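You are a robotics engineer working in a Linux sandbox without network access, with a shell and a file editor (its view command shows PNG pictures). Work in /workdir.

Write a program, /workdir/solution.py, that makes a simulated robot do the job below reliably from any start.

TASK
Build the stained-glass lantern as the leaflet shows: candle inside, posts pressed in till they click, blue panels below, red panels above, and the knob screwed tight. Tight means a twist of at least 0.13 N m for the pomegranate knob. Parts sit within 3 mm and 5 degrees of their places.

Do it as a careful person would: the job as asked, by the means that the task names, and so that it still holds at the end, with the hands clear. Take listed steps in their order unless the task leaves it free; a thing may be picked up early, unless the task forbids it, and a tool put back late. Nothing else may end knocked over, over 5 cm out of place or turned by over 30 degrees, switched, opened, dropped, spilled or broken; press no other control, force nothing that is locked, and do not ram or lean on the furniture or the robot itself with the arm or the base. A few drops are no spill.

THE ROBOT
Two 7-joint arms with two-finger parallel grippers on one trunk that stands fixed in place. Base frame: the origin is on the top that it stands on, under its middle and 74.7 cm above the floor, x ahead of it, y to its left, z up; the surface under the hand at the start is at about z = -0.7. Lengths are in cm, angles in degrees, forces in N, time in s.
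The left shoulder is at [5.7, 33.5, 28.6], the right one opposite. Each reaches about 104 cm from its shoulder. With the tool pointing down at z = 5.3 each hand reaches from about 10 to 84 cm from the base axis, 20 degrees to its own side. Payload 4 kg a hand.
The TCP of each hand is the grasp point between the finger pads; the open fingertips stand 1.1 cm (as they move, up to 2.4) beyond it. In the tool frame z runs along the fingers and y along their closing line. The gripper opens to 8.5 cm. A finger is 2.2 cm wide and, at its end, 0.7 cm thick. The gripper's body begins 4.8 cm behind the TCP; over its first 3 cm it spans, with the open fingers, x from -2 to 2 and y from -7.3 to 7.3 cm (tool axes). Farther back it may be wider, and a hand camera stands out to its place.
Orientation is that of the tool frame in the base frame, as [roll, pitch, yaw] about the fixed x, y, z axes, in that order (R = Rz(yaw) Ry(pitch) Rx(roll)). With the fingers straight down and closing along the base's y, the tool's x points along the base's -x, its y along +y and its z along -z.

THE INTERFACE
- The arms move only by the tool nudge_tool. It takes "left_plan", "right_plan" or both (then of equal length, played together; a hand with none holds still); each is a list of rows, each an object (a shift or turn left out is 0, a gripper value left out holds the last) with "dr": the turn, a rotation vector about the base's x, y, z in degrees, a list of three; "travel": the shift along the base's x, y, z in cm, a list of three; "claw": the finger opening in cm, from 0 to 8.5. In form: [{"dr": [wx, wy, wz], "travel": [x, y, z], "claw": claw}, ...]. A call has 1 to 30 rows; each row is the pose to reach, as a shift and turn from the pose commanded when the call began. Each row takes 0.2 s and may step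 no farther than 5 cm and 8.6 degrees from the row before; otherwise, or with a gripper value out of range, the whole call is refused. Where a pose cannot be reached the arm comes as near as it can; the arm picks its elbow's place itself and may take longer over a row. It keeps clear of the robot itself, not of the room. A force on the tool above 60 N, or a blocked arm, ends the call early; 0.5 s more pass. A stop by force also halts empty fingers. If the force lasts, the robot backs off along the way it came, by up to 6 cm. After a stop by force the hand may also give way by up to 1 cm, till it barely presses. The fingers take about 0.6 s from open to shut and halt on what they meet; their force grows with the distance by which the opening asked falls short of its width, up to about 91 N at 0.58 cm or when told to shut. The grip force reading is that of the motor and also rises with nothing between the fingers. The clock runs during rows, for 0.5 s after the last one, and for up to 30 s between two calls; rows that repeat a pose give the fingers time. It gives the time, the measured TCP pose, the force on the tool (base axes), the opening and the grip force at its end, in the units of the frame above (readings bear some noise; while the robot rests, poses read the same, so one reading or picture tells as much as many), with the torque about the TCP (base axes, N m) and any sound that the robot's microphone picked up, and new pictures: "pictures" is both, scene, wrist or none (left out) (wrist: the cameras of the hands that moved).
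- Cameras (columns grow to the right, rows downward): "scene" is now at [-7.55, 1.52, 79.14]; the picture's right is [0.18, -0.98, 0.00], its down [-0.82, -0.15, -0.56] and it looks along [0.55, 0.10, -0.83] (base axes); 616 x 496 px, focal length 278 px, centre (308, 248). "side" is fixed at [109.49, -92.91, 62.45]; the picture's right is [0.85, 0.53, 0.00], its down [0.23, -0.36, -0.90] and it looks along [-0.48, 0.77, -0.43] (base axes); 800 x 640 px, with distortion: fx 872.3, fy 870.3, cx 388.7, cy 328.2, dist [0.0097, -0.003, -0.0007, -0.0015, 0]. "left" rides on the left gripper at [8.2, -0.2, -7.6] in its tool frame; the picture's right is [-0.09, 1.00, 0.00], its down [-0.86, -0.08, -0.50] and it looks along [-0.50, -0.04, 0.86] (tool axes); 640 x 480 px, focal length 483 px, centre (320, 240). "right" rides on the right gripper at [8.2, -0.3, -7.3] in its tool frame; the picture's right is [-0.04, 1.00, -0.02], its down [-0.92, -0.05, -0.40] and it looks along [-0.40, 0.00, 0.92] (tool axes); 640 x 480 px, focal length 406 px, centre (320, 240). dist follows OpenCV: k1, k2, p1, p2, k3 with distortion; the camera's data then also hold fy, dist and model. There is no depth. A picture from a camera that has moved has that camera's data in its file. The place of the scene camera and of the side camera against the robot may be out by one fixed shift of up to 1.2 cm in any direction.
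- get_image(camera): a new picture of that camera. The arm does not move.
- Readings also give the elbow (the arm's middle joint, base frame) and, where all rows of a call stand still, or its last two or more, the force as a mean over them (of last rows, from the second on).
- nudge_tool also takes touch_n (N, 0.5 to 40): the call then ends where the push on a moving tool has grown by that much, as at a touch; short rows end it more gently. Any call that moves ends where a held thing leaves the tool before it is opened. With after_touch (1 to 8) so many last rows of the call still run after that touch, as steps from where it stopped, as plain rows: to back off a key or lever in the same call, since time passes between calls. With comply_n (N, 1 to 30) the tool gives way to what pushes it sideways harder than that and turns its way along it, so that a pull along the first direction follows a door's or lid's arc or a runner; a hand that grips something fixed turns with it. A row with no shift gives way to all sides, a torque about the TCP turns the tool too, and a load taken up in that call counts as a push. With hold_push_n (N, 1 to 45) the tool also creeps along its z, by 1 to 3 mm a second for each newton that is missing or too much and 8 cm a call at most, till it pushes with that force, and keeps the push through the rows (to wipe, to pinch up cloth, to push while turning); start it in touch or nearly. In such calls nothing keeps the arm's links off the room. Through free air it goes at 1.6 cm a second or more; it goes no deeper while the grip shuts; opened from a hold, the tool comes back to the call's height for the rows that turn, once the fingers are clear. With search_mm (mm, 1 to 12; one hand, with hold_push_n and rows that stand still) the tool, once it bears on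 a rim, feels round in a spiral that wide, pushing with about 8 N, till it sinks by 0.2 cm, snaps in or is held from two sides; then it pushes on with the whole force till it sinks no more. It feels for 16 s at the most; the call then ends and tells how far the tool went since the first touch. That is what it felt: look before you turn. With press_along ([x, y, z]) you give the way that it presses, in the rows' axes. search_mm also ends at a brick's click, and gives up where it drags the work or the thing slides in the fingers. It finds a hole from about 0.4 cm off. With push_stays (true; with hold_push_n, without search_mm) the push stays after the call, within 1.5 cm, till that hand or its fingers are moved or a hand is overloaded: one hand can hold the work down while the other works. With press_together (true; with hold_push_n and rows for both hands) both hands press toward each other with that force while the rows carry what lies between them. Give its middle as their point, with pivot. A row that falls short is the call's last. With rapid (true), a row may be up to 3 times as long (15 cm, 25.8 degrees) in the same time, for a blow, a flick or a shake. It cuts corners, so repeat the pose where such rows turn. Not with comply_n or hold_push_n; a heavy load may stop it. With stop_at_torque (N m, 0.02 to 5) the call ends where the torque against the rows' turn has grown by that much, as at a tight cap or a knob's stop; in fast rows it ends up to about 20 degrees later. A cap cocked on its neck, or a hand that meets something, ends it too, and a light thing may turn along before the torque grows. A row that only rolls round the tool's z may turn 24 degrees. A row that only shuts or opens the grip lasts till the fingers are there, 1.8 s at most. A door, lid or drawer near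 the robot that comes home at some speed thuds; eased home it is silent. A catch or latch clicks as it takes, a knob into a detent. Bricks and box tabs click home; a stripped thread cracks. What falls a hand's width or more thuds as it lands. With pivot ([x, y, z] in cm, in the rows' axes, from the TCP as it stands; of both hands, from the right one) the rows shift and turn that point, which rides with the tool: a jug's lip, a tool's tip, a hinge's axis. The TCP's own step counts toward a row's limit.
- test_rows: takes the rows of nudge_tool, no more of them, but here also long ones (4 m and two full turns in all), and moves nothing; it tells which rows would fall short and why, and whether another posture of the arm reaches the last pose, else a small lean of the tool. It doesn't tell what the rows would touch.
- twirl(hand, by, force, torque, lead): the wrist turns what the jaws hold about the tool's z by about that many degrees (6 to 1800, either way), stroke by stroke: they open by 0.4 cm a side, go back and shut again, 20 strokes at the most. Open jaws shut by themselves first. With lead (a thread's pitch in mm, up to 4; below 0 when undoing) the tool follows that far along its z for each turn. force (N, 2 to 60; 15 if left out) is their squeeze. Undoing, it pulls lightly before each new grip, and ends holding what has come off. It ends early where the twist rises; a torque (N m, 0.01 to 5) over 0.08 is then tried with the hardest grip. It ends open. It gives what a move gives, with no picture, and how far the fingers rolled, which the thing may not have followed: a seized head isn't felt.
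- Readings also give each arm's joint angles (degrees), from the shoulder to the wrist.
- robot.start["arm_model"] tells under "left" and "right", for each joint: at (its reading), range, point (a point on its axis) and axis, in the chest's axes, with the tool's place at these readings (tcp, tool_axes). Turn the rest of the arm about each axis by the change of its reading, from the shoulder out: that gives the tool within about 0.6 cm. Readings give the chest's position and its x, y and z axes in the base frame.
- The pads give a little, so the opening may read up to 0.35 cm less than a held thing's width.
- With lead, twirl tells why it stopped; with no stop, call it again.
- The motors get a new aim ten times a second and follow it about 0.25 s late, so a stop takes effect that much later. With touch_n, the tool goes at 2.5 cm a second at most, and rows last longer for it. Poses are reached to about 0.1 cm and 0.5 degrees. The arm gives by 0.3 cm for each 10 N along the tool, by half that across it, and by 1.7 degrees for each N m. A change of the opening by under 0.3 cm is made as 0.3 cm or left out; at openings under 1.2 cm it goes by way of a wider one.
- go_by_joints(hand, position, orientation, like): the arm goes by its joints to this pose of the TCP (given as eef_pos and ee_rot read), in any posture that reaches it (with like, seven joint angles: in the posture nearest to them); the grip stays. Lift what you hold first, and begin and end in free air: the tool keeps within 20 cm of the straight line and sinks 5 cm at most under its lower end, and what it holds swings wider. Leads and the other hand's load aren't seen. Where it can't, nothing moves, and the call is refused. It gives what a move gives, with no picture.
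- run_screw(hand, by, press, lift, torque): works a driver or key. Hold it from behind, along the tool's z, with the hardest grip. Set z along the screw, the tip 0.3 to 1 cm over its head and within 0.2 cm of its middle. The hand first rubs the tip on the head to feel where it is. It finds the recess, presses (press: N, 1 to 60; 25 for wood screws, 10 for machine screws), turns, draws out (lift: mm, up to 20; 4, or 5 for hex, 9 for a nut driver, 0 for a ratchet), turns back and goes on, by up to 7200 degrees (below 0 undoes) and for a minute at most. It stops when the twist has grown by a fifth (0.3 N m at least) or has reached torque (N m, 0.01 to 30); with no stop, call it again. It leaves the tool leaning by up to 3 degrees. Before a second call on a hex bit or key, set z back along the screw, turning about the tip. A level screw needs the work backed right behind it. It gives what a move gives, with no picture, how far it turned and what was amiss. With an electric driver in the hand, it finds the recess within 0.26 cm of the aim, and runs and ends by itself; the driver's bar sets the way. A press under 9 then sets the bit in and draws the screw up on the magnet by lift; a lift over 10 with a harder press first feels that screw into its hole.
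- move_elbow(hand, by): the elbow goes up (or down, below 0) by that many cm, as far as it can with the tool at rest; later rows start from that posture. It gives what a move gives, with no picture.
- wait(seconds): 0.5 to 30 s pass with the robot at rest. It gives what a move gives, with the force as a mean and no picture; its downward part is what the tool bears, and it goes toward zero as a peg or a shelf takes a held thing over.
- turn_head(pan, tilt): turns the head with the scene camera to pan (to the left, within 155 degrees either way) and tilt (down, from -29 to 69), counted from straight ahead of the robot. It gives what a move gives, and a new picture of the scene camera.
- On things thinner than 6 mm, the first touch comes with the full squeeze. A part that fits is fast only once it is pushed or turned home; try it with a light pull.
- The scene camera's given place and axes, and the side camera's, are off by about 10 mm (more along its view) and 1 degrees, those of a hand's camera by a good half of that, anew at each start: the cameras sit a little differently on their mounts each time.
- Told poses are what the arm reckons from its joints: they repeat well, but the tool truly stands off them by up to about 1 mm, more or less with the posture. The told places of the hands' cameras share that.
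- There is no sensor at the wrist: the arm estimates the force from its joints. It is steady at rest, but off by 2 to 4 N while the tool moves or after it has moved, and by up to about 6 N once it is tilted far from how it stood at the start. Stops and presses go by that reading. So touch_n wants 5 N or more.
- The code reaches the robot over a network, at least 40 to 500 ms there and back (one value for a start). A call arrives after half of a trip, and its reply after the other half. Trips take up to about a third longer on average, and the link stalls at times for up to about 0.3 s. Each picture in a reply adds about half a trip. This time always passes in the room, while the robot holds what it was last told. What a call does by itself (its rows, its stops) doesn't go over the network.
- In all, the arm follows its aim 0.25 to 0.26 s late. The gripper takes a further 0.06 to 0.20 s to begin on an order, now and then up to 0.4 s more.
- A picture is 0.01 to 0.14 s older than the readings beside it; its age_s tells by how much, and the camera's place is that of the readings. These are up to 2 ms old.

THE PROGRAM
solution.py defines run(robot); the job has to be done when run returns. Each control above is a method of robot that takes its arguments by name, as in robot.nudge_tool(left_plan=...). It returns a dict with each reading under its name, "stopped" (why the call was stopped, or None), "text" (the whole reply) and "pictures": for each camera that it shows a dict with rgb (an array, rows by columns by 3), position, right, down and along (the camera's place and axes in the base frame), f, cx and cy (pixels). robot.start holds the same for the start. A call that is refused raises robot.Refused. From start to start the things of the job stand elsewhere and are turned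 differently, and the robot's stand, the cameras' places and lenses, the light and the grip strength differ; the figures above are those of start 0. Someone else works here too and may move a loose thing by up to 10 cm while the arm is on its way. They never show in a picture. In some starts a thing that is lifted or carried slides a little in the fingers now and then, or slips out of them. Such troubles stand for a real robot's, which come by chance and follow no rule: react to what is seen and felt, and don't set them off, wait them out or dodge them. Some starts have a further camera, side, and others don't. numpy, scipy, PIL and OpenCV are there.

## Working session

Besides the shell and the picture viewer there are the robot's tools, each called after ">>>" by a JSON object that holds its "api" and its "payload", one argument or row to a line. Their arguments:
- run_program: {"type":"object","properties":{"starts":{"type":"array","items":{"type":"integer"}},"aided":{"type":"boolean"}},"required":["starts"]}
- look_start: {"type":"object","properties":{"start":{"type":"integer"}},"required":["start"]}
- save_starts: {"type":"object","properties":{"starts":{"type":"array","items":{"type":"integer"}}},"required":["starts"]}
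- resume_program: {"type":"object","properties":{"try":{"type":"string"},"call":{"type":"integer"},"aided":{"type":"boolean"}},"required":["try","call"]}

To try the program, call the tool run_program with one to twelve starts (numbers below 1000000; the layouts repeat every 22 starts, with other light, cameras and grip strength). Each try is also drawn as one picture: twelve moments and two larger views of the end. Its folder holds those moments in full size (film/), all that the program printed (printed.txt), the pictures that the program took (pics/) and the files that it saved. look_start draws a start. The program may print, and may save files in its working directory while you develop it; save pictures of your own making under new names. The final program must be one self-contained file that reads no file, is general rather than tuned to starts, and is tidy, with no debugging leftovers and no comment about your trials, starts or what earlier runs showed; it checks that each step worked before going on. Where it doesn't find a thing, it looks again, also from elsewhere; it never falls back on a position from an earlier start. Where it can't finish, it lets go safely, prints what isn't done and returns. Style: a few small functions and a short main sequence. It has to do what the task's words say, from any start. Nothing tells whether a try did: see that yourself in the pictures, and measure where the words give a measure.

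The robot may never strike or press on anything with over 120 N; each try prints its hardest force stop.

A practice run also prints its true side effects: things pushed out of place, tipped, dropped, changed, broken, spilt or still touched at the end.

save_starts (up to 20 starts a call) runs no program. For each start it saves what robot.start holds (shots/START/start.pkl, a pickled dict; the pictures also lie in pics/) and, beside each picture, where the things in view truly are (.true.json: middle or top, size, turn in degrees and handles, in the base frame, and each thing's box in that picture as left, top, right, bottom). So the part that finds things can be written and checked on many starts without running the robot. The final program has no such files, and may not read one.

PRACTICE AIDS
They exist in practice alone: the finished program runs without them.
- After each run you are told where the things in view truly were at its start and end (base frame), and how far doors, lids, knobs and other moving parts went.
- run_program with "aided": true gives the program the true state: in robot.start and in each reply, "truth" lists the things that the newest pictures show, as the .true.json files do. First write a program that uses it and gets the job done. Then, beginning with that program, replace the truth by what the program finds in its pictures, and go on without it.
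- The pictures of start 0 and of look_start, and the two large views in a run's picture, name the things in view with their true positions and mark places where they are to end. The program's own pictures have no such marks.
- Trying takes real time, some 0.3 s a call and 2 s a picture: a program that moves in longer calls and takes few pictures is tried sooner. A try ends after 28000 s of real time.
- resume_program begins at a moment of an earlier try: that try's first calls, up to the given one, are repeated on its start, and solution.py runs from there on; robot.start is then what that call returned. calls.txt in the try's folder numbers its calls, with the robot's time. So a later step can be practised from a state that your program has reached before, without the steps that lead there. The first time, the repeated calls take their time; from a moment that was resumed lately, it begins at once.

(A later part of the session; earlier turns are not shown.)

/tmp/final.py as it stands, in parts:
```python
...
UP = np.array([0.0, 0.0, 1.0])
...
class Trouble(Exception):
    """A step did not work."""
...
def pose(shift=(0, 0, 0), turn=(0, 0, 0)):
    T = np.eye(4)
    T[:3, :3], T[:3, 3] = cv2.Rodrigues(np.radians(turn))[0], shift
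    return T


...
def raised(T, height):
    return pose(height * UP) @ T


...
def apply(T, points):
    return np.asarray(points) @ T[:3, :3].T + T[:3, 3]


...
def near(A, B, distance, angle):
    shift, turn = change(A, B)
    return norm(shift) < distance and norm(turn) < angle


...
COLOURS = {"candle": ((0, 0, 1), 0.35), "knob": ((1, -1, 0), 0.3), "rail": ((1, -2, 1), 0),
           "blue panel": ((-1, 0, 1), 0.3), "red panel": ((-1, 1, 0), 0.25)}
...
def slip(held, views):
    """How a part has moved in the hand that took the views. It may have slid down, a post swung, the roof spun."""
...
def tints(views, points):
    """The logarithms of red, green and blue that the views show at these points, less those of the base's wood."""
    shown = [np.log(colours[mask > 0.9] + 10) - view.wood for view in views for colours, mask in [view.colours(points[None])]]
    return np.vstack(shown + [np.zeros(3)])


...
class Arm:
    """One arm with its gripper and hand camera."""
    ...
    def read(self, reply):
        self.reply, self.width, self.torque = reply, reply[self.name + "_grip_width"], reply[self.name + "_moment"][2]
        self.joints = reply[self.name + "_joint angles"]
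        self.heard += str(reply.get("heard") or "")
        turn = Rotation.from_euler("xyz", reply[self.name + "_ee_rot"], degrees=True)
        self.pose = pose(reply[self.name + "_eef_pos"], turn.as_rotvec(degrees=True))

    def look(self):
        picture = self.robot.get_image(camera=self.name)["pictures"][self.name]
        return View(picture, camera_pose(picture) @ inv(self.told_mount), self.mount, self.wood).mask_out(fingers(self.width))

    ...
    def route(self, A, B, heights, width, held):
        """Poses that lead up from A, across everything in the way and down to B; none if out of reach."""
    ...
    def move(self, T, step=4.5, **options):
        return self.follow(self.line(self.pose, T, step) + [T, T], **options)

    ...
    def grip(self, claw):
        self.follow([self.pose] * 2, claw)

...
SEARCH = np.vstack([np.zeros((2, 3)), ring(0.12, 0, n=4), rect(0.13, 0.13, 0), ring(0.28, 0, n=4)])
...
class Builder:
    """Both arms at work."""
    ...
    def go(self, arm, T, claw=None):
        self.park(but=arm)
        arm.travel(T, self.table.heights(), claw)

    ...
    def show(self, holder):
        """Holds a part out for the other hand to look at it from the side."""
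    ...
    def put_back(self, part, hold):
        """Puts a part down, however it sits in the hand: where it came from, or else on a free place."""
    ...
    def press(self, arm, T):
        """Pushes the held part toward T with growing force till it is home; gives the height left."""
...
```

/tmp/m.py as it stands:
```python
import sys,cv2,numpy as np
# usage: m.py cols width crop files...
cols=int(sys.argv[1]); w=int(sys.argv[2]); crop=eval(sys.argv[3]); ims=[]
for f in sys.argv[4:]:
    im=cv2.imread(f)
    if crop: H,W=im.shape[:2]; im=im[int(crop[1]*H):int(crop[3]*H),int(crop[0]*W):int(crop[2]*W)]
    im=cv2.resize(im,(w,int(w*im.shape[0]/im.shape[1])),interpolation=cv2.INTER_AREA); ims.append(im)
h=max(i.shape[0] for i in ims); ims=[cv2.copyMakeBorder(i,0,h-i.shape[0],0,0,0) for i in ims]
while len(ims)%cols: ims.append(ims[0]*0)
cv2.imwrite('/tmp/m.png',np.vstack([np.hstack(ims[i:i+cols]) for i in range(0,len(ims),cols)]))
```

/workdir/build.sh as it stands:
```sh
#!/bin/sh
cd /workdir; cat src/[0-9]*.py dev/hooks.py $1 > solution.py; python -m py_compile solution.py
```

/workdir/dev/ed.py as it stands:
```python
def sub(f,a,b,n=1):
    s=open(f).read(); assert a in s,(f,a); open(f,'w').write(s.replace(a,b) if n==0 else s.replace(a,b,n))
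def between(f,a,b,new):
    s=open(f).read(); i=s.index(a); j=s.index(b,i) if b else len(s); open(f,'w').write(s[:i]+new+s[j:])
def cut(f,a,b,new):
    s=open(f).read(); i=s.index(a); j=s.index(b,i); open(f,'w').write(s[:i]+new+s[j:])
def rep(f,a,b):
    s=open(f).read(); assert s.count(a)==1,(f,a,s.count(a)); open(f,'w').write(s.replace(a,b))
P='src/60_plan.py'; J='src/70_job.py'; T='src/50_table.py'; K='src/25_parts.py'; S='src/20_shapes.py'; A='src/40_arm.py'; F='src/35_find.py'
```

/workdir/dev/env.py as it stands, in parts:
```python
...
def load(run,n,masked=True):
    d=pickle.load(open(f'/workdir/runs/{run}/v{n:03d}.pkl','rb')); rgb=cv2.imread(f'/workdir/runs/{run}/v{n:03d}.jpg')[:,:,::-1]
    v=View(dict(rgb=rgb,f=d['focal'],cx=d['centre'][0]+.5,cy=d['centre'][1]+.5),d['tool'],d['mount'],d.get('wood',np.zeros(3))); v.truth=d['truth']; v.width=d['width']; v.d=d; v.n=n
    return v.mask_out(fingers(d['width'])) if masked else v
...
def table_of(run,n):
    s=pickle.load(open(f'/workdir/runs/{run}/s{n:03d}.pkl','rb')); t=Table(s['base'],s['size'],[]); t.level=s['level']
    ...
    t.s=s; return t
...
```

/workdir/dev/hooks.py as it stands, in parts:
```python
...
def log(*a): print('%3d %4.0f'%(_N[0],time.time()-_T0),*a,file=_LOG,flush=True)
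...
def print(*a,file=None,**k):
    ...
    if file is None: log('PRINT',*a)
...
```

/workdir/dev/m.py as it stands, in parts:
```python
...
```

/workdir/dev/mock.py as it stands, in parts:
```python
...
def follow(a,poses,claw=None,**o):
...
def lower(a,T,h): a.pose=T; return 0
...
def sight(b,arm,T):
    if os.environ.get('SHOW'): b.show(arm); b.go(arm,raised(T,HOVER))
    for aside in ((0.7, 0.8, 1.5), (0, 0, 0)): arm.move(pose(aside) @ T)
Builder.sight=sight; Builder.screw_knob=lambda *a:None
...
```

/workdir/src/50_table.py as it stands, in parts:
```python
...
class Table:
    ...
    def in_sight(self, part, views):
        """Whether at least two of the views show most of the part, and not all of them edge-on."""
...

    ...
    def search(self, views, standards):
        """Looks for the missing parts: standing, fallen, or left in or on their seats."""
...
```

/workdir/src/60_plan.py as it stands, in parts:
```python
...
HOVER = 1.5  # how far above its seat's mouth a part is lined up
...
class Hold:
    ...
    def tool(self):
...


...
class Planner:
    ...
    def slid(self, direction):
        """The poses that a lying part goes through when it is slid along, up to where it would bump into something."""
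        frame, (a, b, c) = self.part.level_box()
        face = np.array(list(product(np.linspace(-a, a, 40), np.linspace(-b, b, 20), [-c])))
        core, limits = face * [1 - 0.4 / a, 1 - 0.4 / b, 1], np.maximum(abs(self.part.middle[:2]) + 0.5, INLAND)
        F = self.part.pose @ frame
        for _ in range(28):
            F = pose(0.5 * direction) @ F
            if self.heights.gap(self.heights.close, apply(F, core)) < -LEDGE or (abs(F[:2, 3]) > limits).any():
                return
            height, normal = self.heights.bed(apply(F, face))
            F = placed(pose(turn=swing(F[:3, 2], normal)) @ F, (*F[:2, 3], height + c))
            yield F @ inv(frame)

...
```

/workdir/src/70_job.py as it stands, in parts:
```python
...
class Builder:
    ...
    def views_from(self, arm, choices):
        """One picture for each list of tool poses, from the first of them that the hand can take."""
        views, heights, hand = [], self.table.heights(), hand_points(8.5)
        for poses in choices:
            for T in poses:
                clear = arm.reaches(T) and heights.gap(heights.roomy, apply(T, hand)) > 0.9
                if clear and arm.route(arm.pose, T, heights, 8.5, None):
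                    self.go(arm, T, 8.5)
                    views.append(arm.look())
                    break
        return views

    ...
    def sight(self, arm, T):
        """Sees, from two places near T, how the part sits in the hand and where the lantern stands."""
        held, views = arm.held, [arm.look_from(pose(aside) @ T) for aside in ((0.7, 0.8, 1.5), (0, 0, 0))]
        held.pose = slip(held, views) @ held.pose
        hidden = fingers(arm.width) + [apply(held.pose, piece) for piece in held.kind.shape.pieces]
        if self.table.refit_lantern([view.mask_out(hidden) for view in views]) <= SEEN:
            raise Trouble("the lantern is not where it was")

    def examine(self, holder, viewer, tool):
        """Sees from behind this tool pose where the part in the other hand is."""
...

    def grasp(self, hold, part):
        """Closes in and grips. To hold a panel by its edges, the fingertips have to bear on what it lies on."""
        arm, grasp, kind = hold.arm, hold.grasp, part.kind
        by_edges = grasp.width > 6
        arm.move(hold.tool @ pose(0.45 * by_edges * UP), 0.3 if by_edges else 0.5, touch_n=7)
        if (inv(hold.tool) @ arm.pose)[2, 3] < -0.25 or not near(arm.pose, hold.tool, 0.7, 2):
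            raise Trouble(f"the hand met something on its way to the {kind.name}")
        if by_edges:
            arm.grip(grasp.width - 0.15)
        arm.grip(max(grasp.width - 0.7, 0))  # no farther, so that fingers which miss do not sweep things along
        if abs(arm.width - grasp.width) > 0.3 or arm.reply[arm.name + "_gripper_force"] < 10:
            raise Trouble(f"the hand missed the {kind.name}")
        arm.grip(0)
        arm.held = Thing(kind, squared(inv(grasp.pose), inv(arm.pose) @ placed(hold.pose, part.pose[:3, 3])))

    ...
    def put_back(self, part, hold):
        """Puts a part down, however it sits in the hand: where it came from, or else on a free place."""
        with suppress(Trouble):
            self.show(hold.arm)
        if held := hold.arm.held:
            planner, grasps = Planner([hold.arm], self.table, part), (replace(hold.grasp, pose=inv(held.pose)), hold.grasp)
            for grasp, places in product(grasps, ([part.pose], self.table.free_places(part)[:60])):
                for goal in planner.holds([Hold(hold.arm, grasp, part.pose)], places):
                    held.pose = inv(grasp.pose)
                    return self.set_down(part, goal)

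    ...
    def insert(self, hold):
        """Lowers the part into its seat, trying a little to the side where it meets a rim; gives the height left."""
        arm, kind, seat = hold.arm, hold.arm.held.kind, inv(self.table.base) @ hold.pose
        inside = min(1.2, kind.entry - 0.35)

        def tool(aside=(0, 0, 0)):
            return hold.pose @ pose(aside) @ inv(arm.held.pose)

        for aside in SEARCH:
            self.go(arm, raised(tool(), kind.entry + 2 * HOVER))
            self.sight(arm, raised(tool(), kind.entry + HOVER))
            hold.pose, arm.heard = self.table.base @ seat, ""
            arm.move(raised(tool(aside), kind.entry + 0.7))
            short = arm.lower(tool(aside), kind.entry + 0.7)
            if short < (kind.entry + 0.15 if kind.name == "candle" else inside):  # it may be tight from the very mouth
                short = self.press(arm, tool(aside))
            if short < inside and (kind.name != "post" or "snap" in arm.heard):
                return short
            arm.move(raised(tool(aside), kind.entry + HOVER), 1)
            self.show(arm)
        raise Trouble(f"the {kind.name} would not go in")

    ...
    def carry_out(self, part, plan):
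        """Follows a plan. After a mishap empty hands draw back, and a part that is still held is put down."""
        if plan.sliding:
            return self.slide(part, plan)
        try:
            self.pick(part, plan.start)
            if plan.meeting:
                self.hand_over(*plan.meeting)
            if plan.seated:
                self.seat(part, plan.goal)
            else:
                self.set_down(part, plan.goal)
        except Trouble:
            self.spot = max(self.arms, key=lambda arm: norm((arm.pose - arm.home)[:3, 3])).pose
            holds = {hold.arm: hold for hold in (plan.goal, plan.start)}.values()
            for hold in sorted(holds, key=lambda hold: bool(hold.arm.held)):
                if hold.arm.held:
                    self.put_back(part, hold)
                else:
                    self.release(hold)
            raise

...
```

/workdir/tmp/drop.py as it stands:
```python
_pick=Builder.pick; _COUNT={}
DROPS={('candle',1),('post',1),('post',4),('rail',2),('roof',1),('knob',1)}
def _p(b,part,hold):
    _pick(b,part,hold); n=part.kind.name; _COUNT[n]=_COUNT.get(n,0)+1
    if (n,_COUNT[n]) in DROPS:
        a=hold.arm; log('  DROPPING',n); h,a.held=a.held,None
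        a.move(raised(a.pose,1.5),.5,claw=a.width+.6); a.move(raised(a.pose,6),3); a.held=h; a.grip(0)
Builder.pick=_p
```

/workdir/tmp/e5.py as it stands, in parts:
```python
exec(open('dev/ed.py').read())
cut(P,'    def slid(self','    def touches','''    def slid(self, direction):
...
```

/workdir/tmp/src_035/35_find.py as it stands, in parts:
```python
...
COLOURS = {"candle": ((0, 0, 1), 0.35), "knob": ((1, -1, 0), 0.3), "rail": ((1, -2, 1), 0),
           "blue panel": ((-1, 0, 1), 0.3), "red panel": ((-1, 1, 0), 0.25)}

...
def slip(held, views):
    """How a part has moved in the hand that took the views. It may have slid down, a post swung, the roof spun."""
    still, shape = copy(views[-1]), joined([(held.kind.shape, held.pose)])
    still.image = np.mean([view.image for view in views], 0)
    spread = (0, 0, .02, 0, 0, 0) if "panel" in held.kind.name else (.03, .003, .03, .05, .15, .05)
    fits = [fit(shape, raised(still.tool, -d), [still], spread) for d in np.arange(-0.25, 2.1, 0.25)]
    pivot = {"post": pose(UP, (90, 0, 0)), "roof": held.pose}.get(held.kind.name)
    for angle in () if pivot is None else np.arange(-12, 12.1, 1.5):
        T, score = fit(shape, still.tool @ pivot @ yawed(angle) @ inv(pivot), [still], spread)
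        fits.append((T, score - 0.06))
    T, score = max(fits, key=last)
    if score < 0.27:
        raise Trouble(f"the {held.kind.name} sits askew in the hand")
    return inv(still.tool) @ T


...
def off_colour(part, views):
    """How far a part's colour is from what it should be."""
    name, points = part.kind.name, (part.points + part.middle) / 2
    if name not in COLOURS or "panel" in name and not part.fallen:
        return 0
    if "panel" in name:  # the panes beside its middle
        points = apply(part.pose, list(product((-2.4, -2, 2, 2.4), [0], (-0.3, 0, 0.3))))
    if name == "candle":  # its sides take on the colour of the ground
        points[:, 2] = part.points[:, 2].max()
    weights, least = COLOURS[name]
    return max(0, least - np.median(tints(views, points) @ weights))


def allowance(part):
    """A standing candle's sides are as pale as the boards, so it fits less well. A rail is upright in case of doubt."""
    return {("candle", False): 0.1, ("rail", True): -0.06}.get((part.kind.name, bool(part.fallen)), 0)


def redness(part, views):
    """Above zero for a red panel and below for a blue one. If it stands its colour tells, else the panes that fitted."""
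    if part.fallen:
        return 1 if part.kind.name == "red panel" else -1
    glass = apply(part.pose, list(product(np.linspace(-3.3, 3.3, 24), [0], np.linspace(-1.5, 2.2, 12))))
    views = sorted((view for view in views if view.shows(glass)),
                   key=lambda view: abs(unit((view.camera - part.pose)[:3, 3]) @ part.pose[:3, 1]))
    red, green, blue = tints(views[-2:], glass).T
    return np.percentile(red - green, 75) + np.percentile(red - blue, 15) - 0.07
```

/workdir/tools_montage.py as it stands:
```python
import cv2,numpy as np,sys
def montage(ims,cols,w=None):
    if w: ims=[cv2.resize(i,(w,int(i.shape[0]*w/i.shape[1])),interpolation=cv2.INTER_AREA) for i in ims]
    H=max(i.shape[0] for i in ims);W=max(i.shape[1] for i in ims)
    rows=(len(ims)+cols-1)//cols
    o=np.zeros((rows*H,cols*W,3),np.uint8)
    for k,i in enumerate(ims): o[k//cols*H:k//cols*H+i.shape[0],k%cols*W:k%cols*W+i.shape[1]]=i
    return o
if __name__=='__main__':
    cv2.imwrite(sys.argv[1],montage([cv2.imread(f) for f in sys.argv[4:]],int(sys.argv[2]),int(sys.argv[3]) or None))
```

```bash
cd /workdir && export OMP_NUM_THREADS=1 OPENBLAS_NUM_THREADS=1 && cat dev/rev2.py | head -40; cat > dev/col2.py <<'EOF'
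exec(open('/workdir/dev/env.py').read())
import re
def val(p,V):
    side=apply(p.pose,list(product((-2.4,-2,2,2.4),[0],(-.3,0,.3)))); mid=apply(p.pose,list(product((-.3,0,.3),[0],(-.3,0,.3))))
    w=COLOURS[p.kind.name][0]; a,b=np.median(tints(V,side)@w),np.median(tints(V,mid)@w); return '%.2f/%.2f'%(a,a-b)
for f in sorted(glob.glob('runs/0[23]*/log.txt')):
    run=f.split('/')[1]
    if int(run[:3])<26: continue
    out=[]; s=None; L=open(f).readlines(); allv=sorted(int(f.split('/v')[-1][:-4]) for f in glob.glob(f'runs/{run}/v*.pkl'))
    for i,l in enumerate(L):
        if not l.split() or not l.split()[0].isdigit(): continue
        n=int(l.split()[0])
        if ' review [' in l and os.path.exists(f'runs/{run}/s{n:03d}.pkl'):
            t=table_of(run,n); P=[p for p in t.loose if 'panel' in p.kind.name and p.fallen]
            if P and len(out)<8:
                V=[load(run,i) for i in eval(re.search(r'review (\[.*?\])',l)[1])]
                out+=['%s%s %s'%(p.kind.name[0],p.pose[:2,3].round().astype(int),val(p,V)) for p in P if t.in_sight(p,V)]
    if out: print(run,*out,flush=True)
EOF
python dev/col2.py
```

```text
# rev2.py part runs... : replays every look_again (state before + the part being handled removed)
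import sys,re; sys.path.insert(0,'dev')
from env import *
part_i,parts_n=map(int,sys.argv[1].split('/')); only=sys.argv[2]; k=0
for d in sys.argv[3:]:
    R=d[5:]; st=None; jobs=[]; cur=None
    for l in open(d+'/log.txt'):
        if m:=re.search(r'^ *(\d+) +\d+ ADVANCE ([a-z ]+)',l): st=int(m[1]); cur=dict(st=st,kind=m[2].strip(),at=None,V=[],old=[]); jobs.append(cur)
        if cur and (m:=re.search(r' plan \w+ .*from \[(.*?)\]',l)): cur['at']=np.array(m[1].split(),float)
        if cur and (m:=re.search(r'review (\[[0-9, ]+\])(.*)',l)): cur['V'].append(eval(m[1])); cur['n']=int(l.split()[0])
    for j in jobs:
        if not j['V'] or not re.search(only,j['kind']): continue
        k+=1
        if k%parts_n!=part_i: continue
        t=table_of(R,j['st']); c=[p for p in t.loose if p.kind.name==j['kind']]
        if j['at'] is not None: t.loose.remove(min(t.loose,key=lambda x:norm(x.pose[:3,3]-j['at'])))
        elif len(c)==1 or 'panel' in j['kind']:
            for p in c: t.loose.remove(p)
        old=list(t.loose); ids=[]; t0=time.time()
        for vs,std in zip(j['V'],[(SURE,SURE,SURE),(SURE,LIKELY,DOUBTFUL)]):
            ids+=[i for i in sorted(vs) if i not in ids]; V=[load(R,i) for i in ids]; t.review(V,std)
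            if all(t.missing(q)<=0 for q in t.to_do()): break
        print(R,j['n'],len(V),'%.0fs'%(time.time()-t0),'missing',{n:t.missing(q) for n,q in t.kinds.items() if t.missing(q)>0},[(p.kind.name,show(p.pose),'%.2f'%t.refit(p,V)[1]) for p in t.loose if p not in old],flush=True)
026_start57 r[ 59 -22] 1.22/1.28
026_start59 r[ 49 -26] 1.31/1.35 b[ 57 -30] 0.93/3.05 r[ 49 -27] 1.37/1.44 b[ 57 -30] 0.70/2.84 r[ 49 -26] 1.32/1.36 b[ 57 -30] 0.88/3.08 b[ 57 -30] 1.05/2.86 r[ 46 -24] 1.23/1.25 b[ 57 -30] 0.93/2.81
026_start83 r[ 55 -11] 1.21/1.28
027_start59 r[ 49 -26] 1.31/1.34 b[ 57 -30] 0.94/3.18 r[ 49 -24] 1.37/1.44 r[ 49 -24] 1.47/1.54 r[ 49 -24] 1.27/1.30 r[ 41 -36] 0.84/0.85 b[ 56 -29] 0.83/2.09
030_start118 b[47 -3] 0.60/1.82 b[47 -3] 0.67/2.28 b[47 -3] 0.66/2.00 r[ 58 -35] 0.81/0.81 b[47 -3] 0.69/2.26 r[ 58 -35] 1.22/1.35 b[47 -3] 0.68/2.27 r[ 58 -35] 1.15/1.28 b[47 -3] 0.66/2.05
032_start118 b[60 -6] 0.81/1.93 b[61 -4] 0.79/1.93
033_start118 r[ 41 -14] 1.23/1.32 b[50  1] 0.60/1.17 r[ 41 -14] 1.17/1.25 b[49  0] 0.61/0.84
037_start112 b[ 63 -30] 0.86/2.58 r[ 44 -28] 1.17/1.24 r[ 60 -17] 0.98/0.99 r[ 23 -18] 0.22/-0.00 r[ 55 -18] 1.32/1.41 r[ 44 -28] 1.37/1.45 r[ 60 -17] 1.28/1.34 r[ 56 -18] 1.43/1.51
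```

```bash
cd /workdir && awk '$1>=828 && $1<=846' runs/037_start112/log.txt | cut -c1-200; ls runs/037_start112/o8[2-4]*; python dev/m.py 2 800 None runs/037_start112/v836.jpg runs/037_start112/o838_sight.jpg; grep -h "fit sight" runs/03[57]*/log.txt | awk 'NR%2==1{print $5}' | sort -n | head -30 | tr '\n' ' '
```

```text
828 2750   fit inspect 0.68 d[ 0.01  0.07 -0.06] r[ 0.   0.3 -0.2] [0.68 0.68 0.68]
828 2750   plan left rail SEAT grasp [0.00 0.00 2.03] y180.0 t0.0 open 3.1 from [46.81 50.31 0.52] y169.6 t0.0 to [49.01 0.45 9.95] y107.2 t0.0
830 2755     l  {'touch_n': 7} [46.78, 50.35, 2.5] F [-0.5, 0.2, -1.3] M 0.04 w 3.21 0.0 
831 2756     l  {} [46.76, 50.39, 2.53] F [1.1, 0.2, -1.9] M 0.05 w 1.11 66.6 
832 2757     l  {} [46.76, 50.39, 2.53] F [1.0, 0.2, -1.9] M 0.05 w 1.11 67.0 
836 2766      true in hand [0.13 0.06 0.11] tilt 0
838 2768      true in hand [ 0.12 -0.    0.03] tilt 1
838 2768   TROUBLE in sight the rail sits askew in the hand
838 2768   fit sight 0.25 d[-0.    0.    0.24] r[-0. -0.  0.] [0.23 0.21 0.2 ]
845 2788    seen in hand 0.75 rail d[-0.02  0.09 -0.  ] r[-0.2 -0.  -0.3]
846 2793   fit examine 0.71 d[-0.67  0.09  0.31] r[-0.3 42.  -0.2] [0.7 0.7 0.7]
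runs/037_start112/o826_inspect.jpg
runs/037_start112/o828_inspect.jpg
runs/037_start112/o838_sight.jpg
runs/037_start112/o843_examine.jpg
runs/037_start112/o845_examine.jpg
0.23 0.24 0.24 0.24 0.24 0.25 0.48 0.49 0.49 0.50 0.51 0.52 0.53 0.53 0.53 0.53 0.55 0.55 0.56 0.56 0.56 0.56 0.57 0.57 0.57 0.58 0.58 0.58 0.58 0.58 
```

View /tmp/m.png

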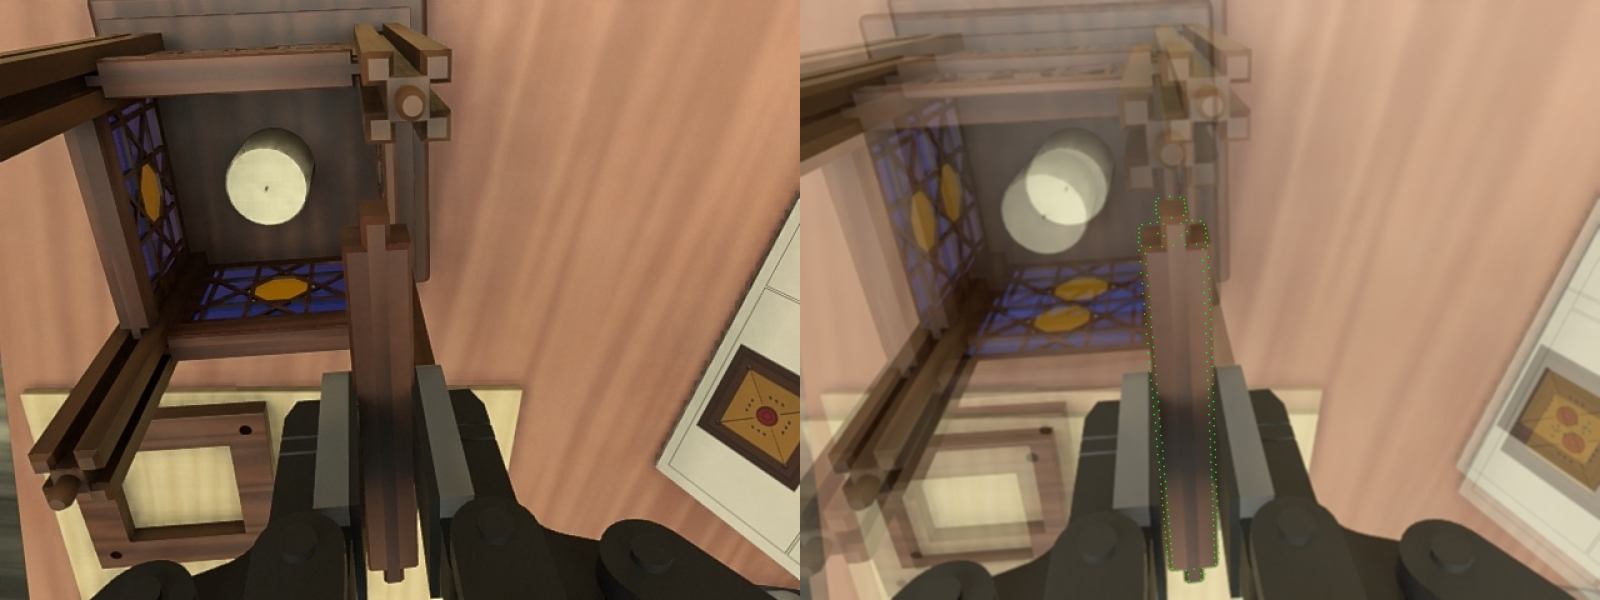

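```bash
cd /workdir && awk '$1>=694 && $1<=717 || $1>=749 && $1<=800' runs/037_start112/log.txt | cut -c1-260 | grep -v review; grep -c "REFUSED" runs/03[57]*/log.txt;  grep -h "out of reach" runs/03[57]*/log.txt | sed -E 's/^ *[0-9]+ +[0-9]+ +([lr]).*\(row [0-9]+: ([^;(]*).*/\1 \2/' | sort | uniq -c; python - <<'EOF'
import pickle,numpy as np
s=pickle.load(open('shots/0/start.pkl','rb')); m=s['arm_model']['left']
for k in m: print(k,np.round(m[k],1).tolist() if not isinstance(m[k],str) else m[k])
print(s['arm_model']['right']['range'])
EOF
```

```text
694 2235   fit inspect 0.80 d[ 0.08  0.01 -0.02] r[ 0.  -0.1 -0.2] [0.8  0.79 0.79]
694 2236   plan right rail SEAT HANDOVER grasp [-3.13 2.09 0.00] y-170.0 t90.0 open 3.1 from [42.14 -35.78 1.24] y117.5 t90.0 to [48.96 0.48 9.95] y107.3 t0.0
696 2241     r  {'touch_n': 7} [43.57, -38.53, 3.33] F [-1.2, 0.0, 0.8] M -0.14 w 3.16 0.1 
697 2243     r  {} [43.59, -38.53, 3.35] F [-0.5, 0.3, 0.8] M -0.12 w 1.11 63.6 
698 2245     r  {} [43.59, -38.53, 3.35] F [-0.6, 0.1, 0.9] M -0.11 w 1.11 64.0 
706 2274    seen in hand 0.81 rail d[-0.14  0.06 -0.06] r[ 0.8 -0.1 -0.2]
707 2281   fit examine 0.77 d[-1.57 -1.54 -0.06] r[  0.7  -0.4 -42.2] [0.77 0.77 0.76]
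708 2283     l  {} [37.49, 10.46, 43.8] F [2.0, -0.2, -2.2] M 0.04 w 3.16 0.1 
709 2290     l  {'touch_n': 7} [42.06, 1.15, 33.55] F [-0.8, 0.2, -1.9] M 0.29 w 3.16 0.1 
710 2291     l  {'touch_n': 7} [42.2, 0.89, 33.24] F [0.8, 0.2, -1.7] M 0.06 w 3.16 0.1 
711 2293     l  {} [42.2, 0.94, 33.21] F [0.8, 0.6, -1.4] M 0.33 w 1.11 66.5 
712 2295     l  {} [42.2, 0.94, 33.21] F [1.0, 0.8, -1.5] M 0.09 w 1.11 66.2 
713 2296     r  {} [47.26, -0.52, 33.81] F [-1.8, -0.4, -0.4] M -0.34 w 3.13 0.1 
717 2308     l  {} [48.04, -0.54, 25.23] F [-0.3, 0.3, -1.6] M 0.27 w 1.11 65.8 left hand out of reach, approached as far as the arm can: row 17 (row 17: joint 1 at its end (1 is at the shoulder); short by 0.3 cm and 3.0 degrees)
752 2409     l  {} [48.01, 50.0, 39.97] F [1.6, 1.8, -2.6] M 0.0 w 2.59 0.0 
754 2415     l go_by_joints {'hand': 'left', 'position': [48.0, 50.0, 40.0], 'orientation': [180.0, 0.0, -10.000000000000002], 'like': [-22, 19, 0, 66, 0, 95, 32]} [47.96, 50.04, 39.95] F [0.2, -1.1, -1.7] M 0.19 w 2.59 0.1 
781 2451   lantern True 0.57 5 [53.72 1.86 -0.05] y17.0 t0.0
runs/035_start111/log.txt:0
runs/035_start120/log.txt:0
runs/035_start124/log.txt:0
runs/035_start131/log.txt:0
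runs/037_start112/log.txt:4
runs/037_start113/log.txt:0
runs/037_start114/log.txt:0
runs/037_start117/log.txt:0
runs/037_start119/log.txt:0
runs/037_start121/log.txt:0
      8 l joint 1 at its end 
      1 l joint 4 at its end 
     26 l the arm would meet the robot's body
at [-28.5, 33.5, -68.2, 85.3, 31.1, 82.2, 139.4]
range [[-175.0, 175.0], [-126.0, 126.0], [-175.0, 175.0], [2.0, 145.0], [-175.0, 175.0], [-117.0, 117.0], [-175.0, 175.0]]
point [[6.0, 33.0, -12.8], [5.7, 33.5, 0.0], [15.6, 39.6, 17.6], [25.5, 44.6, 35.4], [40.9, 30.8, 33.0], [48.8, 23.9, 31.5], [48.8, 23.9, 14.8]]
axis [[0.0, 0.0, -1.0], [-0.5, 0.9, 0.0], [0.5, 0.3, 0.8], [0.5, 0.7, -0.5], [0.8, -0.6, -0.1], [0.7, 0.8, 0.0], [0.0, -0.0, -1.0]]Traceback (most recent call last):
  File "<stdin>", line 3, in <module>
    return _wrapfunc(a, 'round', decimals=decimals, out=out)
    return _wrapit(obj, method, *args, **kwds)
    result = getattr(arr, method)(*args, **kwds)
numpy._core._exceptions._UFuncOutputCastingError: Cannot cast ufunc 'multiply' output from dtype('float64') to dtype('bool') with casting rule 'same_kind'
```

```bash
cd /workdir && export OMP_NUM_THREADS=1 OPENBLAS_NUM_THREADS=1 && cat > /tmp/e.py <<'EOF'
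exec(open('dev/ed.py').read())
# colours
rep(F,'''"blue panel": ((-1, 0, 1), 0.3), "red panel": ((-1, 1, 0), 0.25)}''','''"blue panel": ((-1, 0, 1), 0.6), "red panel": ((-1, 1, 0), 0.5)}''')
cut(F,'''    if "panel" in name:  # the panes beside its middle''','def redness','''    weights, least = COLOURS[name]
    if "panel" in name:  # the panes beside its middle stand out from the middle one
        points, middle = (apply(part.pose, list(product(xs, [0], (-0.3, 0, 0.3)))) for xs in ((-2.4, -2, 2, 2.4), (-0.3, 0.3)))
        least += np.median(tints(views, middle) @ weights)
    if name == "candle":  # its sides take on the colour of the ground
        points[:, 2] = part.points[:, 2].max()
    return max(0, least - np.median(tints(views, points) @ weights))


def allowance(part):
    """A standing candle is as pale as the boards and a lying panel as brown as the table. A rail is upright in case of doubt."""
    if part.fallen:
        return {"rail": -0.06, "blue panel": 0.1, "red panel": 0.1}.get(part.kind.name, 0)
    return 0.1 * (part.kind.name == "candle")


''')
# slip
rep(F,'''    """How a part has moved in the hand that took the views. It may have slid down, a post swung, the roof spun."""''',
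'''    """How a part has moved in the hand that took the views (slid down, a post swung, the roof spun), and how well that fits."""''')
rep(F,'''    if score < 0.27:
        raise Trouble(f"the {held.kind.name} sits askew in the hand")
    return inv(still.tool) @ T
''','''    return inv(still.tool) @ T, score
''')
rep(J,'''        """Sees, from two places near T, how the part sits in the hand and where the lantern stands."""''',
'''        """Sees, from two places near T, where the lantern stands and how the part sits in the hand; tells if that was clear."""''')
rep(J,'''        held.pose = slip(held, views) @ held.pose
''','''        moved, score = slip(held, views)
        if clear := score > 0.27:
            held.pose = moved @ held.pose
''')
rep(J,'''            raise Trouble("the lantern is not where it was")
''','''            raise Trouble("the lantern is not where it was")
        return clear
''')
cut(J,'        for aside in SEARCH:','        raise Trouble(f"the {kind.name} would not go in")','''        for attempts, aside in enumerate(SEARCH):
            self.go(arm, raised(tool(), kind.entry + 2 * HOVER))
            if self.sight(arm, raised(tool(), kind.entry + HOVER)) or attempts:  # by then the other hand has seen the part
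                hold.pose, arm.heard = self.table.base @ seat, ""
                arm.move(raised(tool(aside), kind.entry + 0.7))
                short = arm.lower(tool(aside), kind.entry + 0.7)
                if short < (kind.entry + 0.15 if kind.name == "candle" else inside):  # it may be tight from the very mouth
                    short = self.press(arm, tool(aside))
                if short < inside and (kind.name != "post" or "snap" in arm.heard):
                    return short
                arm.move(raised(tool(aside), kind.entry + HOVER), 1)
            self.show(arm)
''')
rep(J,'''                    self.go(arm, T, 8.5)
                    views.append(arm.look())
                    break
''','''                    with suppress(Trouble):
                        self.go(arm, T, 8.5)
                        views.append(arm.look())
                    break
''')
cut(J,'    def grasp(self, hold, part):','        arm.grip(max(grasp.width - 0.7, 0))','''    def grasp(self, hold, part):
        """Closes in and grips."""
        arm, grasp, kind = hold.arm, hold.grasp, part.kind
        by_edges = grasp.width > 6
        arm.move(hold.tool @ pose(-0.1 * by_edges * UP), 0.5, touch_n=7)
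        if (inv(hold.tool) @ arm.pose)[2, 3] < -0.25 or not near(arm.pose, hold.tool, 0.7, 2):
            raise Trouble(f"the hand met something on its way to the {kind.name}")
        if by_edges:  # the fingertips have to bear on what a panel lies on, but only at the last, or they would drag it
            arm.grip(grasp.width + 0.25)
            arm.move(hold.tool @ pose(0.45 * UP), 0.2, touch_n=6)
            arm.grip(grasp.width - 0.15)
''')
rep(J,'''                if hold.arm.held:
                    self.put_back(part, hold)
''','''                hold.grasp.cost += 0.4  # so that a grasp which keeps failing gives way to another
                if hold.arm.held:
                    self.put_back(part, hold)
''')
rep(P,'for _ in range(28):','for _ in range(28 if b > 2 else 9):  # a narrow part may roll from under the fingers')
EOF
python /tmp/e.py; sed -i 's/^    for aside in ((0.7, 0.8, 1.5), (0, 0, 0)): arm.move(pose(aside) @ T)$/&\n    return True/' dev/mock.py; grep -B1 -A5 -h "open 7\.[0-9] from" runs/0[23]*/log.txt | grep -E "plan|touch_n': 7|TROUBLE" | cut -c1-200 | tail -40
```

```text
654 1911     l  {'touch_n': 7} [41.73, 2.44, 35.08] F [-1.9, 0.1, 0.1] M 0.12 w 2.44 0.0 
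 80  540   plan left base RELAY grasp [0.00 4.27 3.88] y-0.0 t0.0 open 7.0 from [53.82 8.24 -0.19] y56.2 t0.0 to [46.00 8.00 -0.19] y32.2 t0.0
 82  547     l  {'touch_n': 7} [50.3, 10.6, 4.4] F [-1.5, 1.6, 0.0] M 0.07 w 6.95 0.4 stopped in row 12: touch
 84  550   TROUBLE in carry_out the hand met something on its way to the base
 84  550   TROUBLE in advance the hand met something on its way to the base
571 1817   plan left red panel SEAT HANDOVER grasp [-3.21 1.52 0.00] y180.0 t90.0 open 7.4 from [54.56 -10.68 0.48] y104.2 t88.1 to [45.51 -1.00 13.65] y-68.4 t0.0
573 1824     l  {'touch_n': 7} [55.37, -13.73, 1.94] F [-1.8, 2.4, 1.0] M 0.11 w 7.49 0.5 
584 1853     r  {'touch_n': 7} [46.49, -2.36, 35.25] F [0.3, 0.8, 2.3] M 0.03 w 2.48 0.3 
585 1854     r  {'touch_n': 7} [46.49, -2.35, 35.28] F [0.2, 1.0, 2.2] M 0.03 w 2.48 0.3 
340  878   plan right blue panel SEAT HANDOVER grasp [3.36 1.45 0.00] y180.0 t90.0 open 7.7 from [56.16 -29.56 2.38] y-94.8 t89.8 to [45.85 -13.48 6.08] y169.2 t0.0
342  884     r  {'touch_n': 7} [55.91, -32.88, 3.3] F [1.4, 0.9, -2.1] M 0.0 w 7.73 0.1 
353  914     l  {'touch_n': 7} [45.4, 3.73, 35.39] F [1.1, 1.0, -1.6] M 0.0 w 2.57 0.0 
354  916     l  {'touch_n': 7} [45.44, 3.44, 35.06] F [0.9, 1.9, -1.7] M 0.08 w 2.57 0.1 
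521 1455   plan right blue panel SEAT HANDOVER grasp [3.36 1.45 0.00] y180.0 t90.0 open 7.7 from [56.10 -28.79 1.89] y-95.1 t89.8 to [41.79 -7.44 6.08] y79.1 t0.0
523 1462     r  {'touch_n': 7} [55.79, -32.17, 2.99] F [1.4, -1.0, 0.1] M 0.17 w 7.73 0.1 
534 1493     l  {'touch_n': 7} [45.26, 2.89, 34.96] F [-0.3, 2.5, 0.0] M 0.09 w 2.47 0.0 
535 1495     l  {'touch_n': 7} [45.28, 2.92, 34.99] F [-0.3, 2.6, 0.0] M 0.1 w 2.47 0.0 
724 1979   plan right red panel SEAT HANDOVER grasp [-3.55 1.53 0.00] y-170.0 t90.0 open 7.7 from [40.50 -36.86 0.67] y170.4 t90.0 to [45.53 -13.46 14.19] y167.7 t0.0
726 1985     r  {'touch_n': 7} [43.99, -37.49, 1.97] F [0.1, -0.7, 3.2] M 0.15 w 7.73 0.9 
737 2015     l  {'touch_n': 7} [44.45, 3.45, 34.91] F [0.0, 3.4, 1.1] M 0.05 w 2.57 0.1 
738 2016     l  {'touch_n': 7} [44.48, 3.13, 34.58] F [0.5, 1.8, 1.6] M 0.02 w 2.57 0.0 
773 2102   plan right red panel SEAT HANDOVER grasp [-3.36 1.45 0.00] y180.0 t90.0 open 7.7 from [49.50 -23.60 1.83] y86.4 t89.8 to [41.60 -7.37 14.19] y77.6 t0.0
776 2111     r  {'touch_n': 7} [49.31, -26.56, 3.69] F [0.9, -1.2, -2.1] M -0.02 w 7.8 0.0 
788 2144     l  {'touch_n': 7} [41.47, 2.52, 34.97] F [0.6, 1.4, -0.4] M 0.0 w 2.47 0.0 
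348  832   plan right blue panel SEAT HANDOVER grasp [3.28 1.49 0.00] y180.0 t90.0 open 7.6 from [61.83 2.12 -0.46] y-177.8 t90.0 to [41.15 2.90 5.55] y174.6 t0.0
350  840     r  {'touch_n': 7} [58.49, 1.99, 0.7] F [-2.4, 1.1, 1.5] M 0.02 w 7.65 0.7 
361  870     l  {'touch_n': 7} [45.31, 3.22, 35.37] F [1.0, 1.3, 3.5] M 0.25 w 2.52 0.0 
362  872     l  {'touch_n': 7} [45.31, 3.25, 35.4] F [1.0, 1.3, 3.4] M 0.25 w 2.52 0.1 
567 1516   plan left blue panel SEAT HANDOVER grasp [3.28 1.49 0.00] y180.0 t90.0 open 7.6 from [60.81 -4.32 0.21] y113.0 t87.5 to [42.06 2.45 5.55] y179.4 t0.0
569 1523     l  {'touch_n': 7} [59.55, -1.17, 0.95] F [2.4, 2.5, 3.9] M 0.2 w 7.68 1.4 stops so far: 1, the hardest at 74 N
580 1555     r  {'touch_n': 7} [45.19, -3.27, 35.23] F [0.4, 1.9, -2.9] M -0.28 w 2.52 0.1 stops so far: 1, the hardest at 74 N
581 1556     r  {'touch_n': 7} [45.21, -3.3, 35.28] F [0.4, 2.1, -3.0] M -0.28 w 2.52 0.1 stops so far: 1, the hardest at 74 N
334   41   plan right blue panel SEAT HANDOVER grasp [-3.28 1.49 0.00] y180.0 t90.0 open 7.6 from [49.88 -3.06 0.83] y-176.3 t81.4 to [41.15 2.90 5.55] y174.6 t0.0
336   48     r  {'touch_n': 7} [53.15, -2.96, 2.09] F [-1.9, 1.5, 2.8] M -0.08 w 7.65 0.7 
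442  869   plan right blue panel SEAT HANDOVER grasp [-3.28 1.49 0.00] y180.0 t90.0 open 7.6 from [50.03 0.58 0.34] y-173.7 t76.5 to [41.46 4.85 5.55] y-176.2 t0.0
444  877     r  {'touch_n': 7} [53.48, 0.75, 1.93] F [0.1, 1.9, -0.3] M -0.1 w 7.65 0.2 stopped in row 21: touch
540 1352   plan right blue panel SEAT HANDOVER grasp [-3.28 1.49 0.00] y180.0 t90.0 open 7.6 from [49.39 -0.49 0.50] y-157.0 t77.9 to [39.80 3.92 5.55] y175.5 t0.0
543 1365     r  {'touch_n': 7} [52.48, 0.57, 1.59] F [0.0, 1.4, -1.7] M -0.04 w 7.65 0.0 
349 1028   plan right blue panel SEAT HANDOVER grasp [-3.21 1.52 0.00] y180.0 t90.0 open 7.4 from [63.52 -32.35 2.15] y-91.1 t90.0 to [48.89 0.47 6.07] y107.3 t0.0
351 1036     r  {'touch_n': 7} [63.58, -29.09, 3.34] F [0.5, -0.3, 2.2] M -0.09 w 7.45 1.6 
```

```bash
cd /workdir && export OMP_NUM_THREADS=1 OPENBLAS_NUM_THREADS=1 && cat > tmp/inj.py <<'EOF'
PATIENCE=40
_P={'blue panel':.4,'red panel':.4,'rail':.25,'post':.06,'candle':.15,'frame':.25,'roof':.25,'knob':.3,'base':0}
_S=dict(rng=None,armed=False,built=-1,tries=0,done=set())
_pick=Builder.pick
def _p(b,part,hold):
    _S['rng']=_S['rng'] or np.random.default_rng(int(b.table.size*1e5))
    _pick(b,part,hold); n=len(b.table.built)
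    _S['armed']=n not in _S['done'] and _S['rng'].random()<_P[part.kind.name]; _S['done'].add(n)
Builder.pick=_p
_travel=Arm.travel
def _t(a,T,heights,claw=None):
    if _S['armed'] and a.held:
        _S['armed']=False; way=a.route(a.pose,T,heights,a.width,a.held); k=int(_S['rng'].integers(1,max(2,len(way)-4)))
        a.follow(way[:k]); name=a.held.kind.name; a.held=None
        a.follow(way[k:k+2],a.width+.8); log('  INJECTED drop of',name,show(a.pose))
        raise Trouble('injected drop of '+name)
    return _travel(a,T,heights,claw)
Arm.travel=_t
_la=Builder.look_again
def _l2(b):
    n=len(b.table.built); _S['tries']=_S['tries']+1 if n==_S['built'] else 1; _S['built']=n
    if _S['tries']>5: raise RuntimeError('stuck')
    _la(b)
Builder.look_again=_l2
EOF
(python dev/evdrops.py 0 > /tmp/d0.txt 2>&1 &) ; python dev/mock.py 24 39 | cut -c1-200; ./build.sh tmp/inj.py; grep -h "left the tool" runs/0[23]*/log.txt | sed -E 's/.*stopped in row ([0-9]+).*/\1/' | tr '\n' ' '
```

```text
24 U l10 l10 l l l r r r r r20 r10 r10 l r r r r l l relay(l knob [32. 38.]->[38. 24.]) r 47s
39 U l10 l l l l r r r r r l r10 HAND(r rail [ 49. -43.]->[ 46. -28.]) r r r r r l l relay(l knob [35. 31.]->[38. 24.]) r 52s
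{'rail': 11.2}
4 5 5 6 5 4 5 12 13 5 13 10 10 16 6 5 5 15 30 10 17 
```

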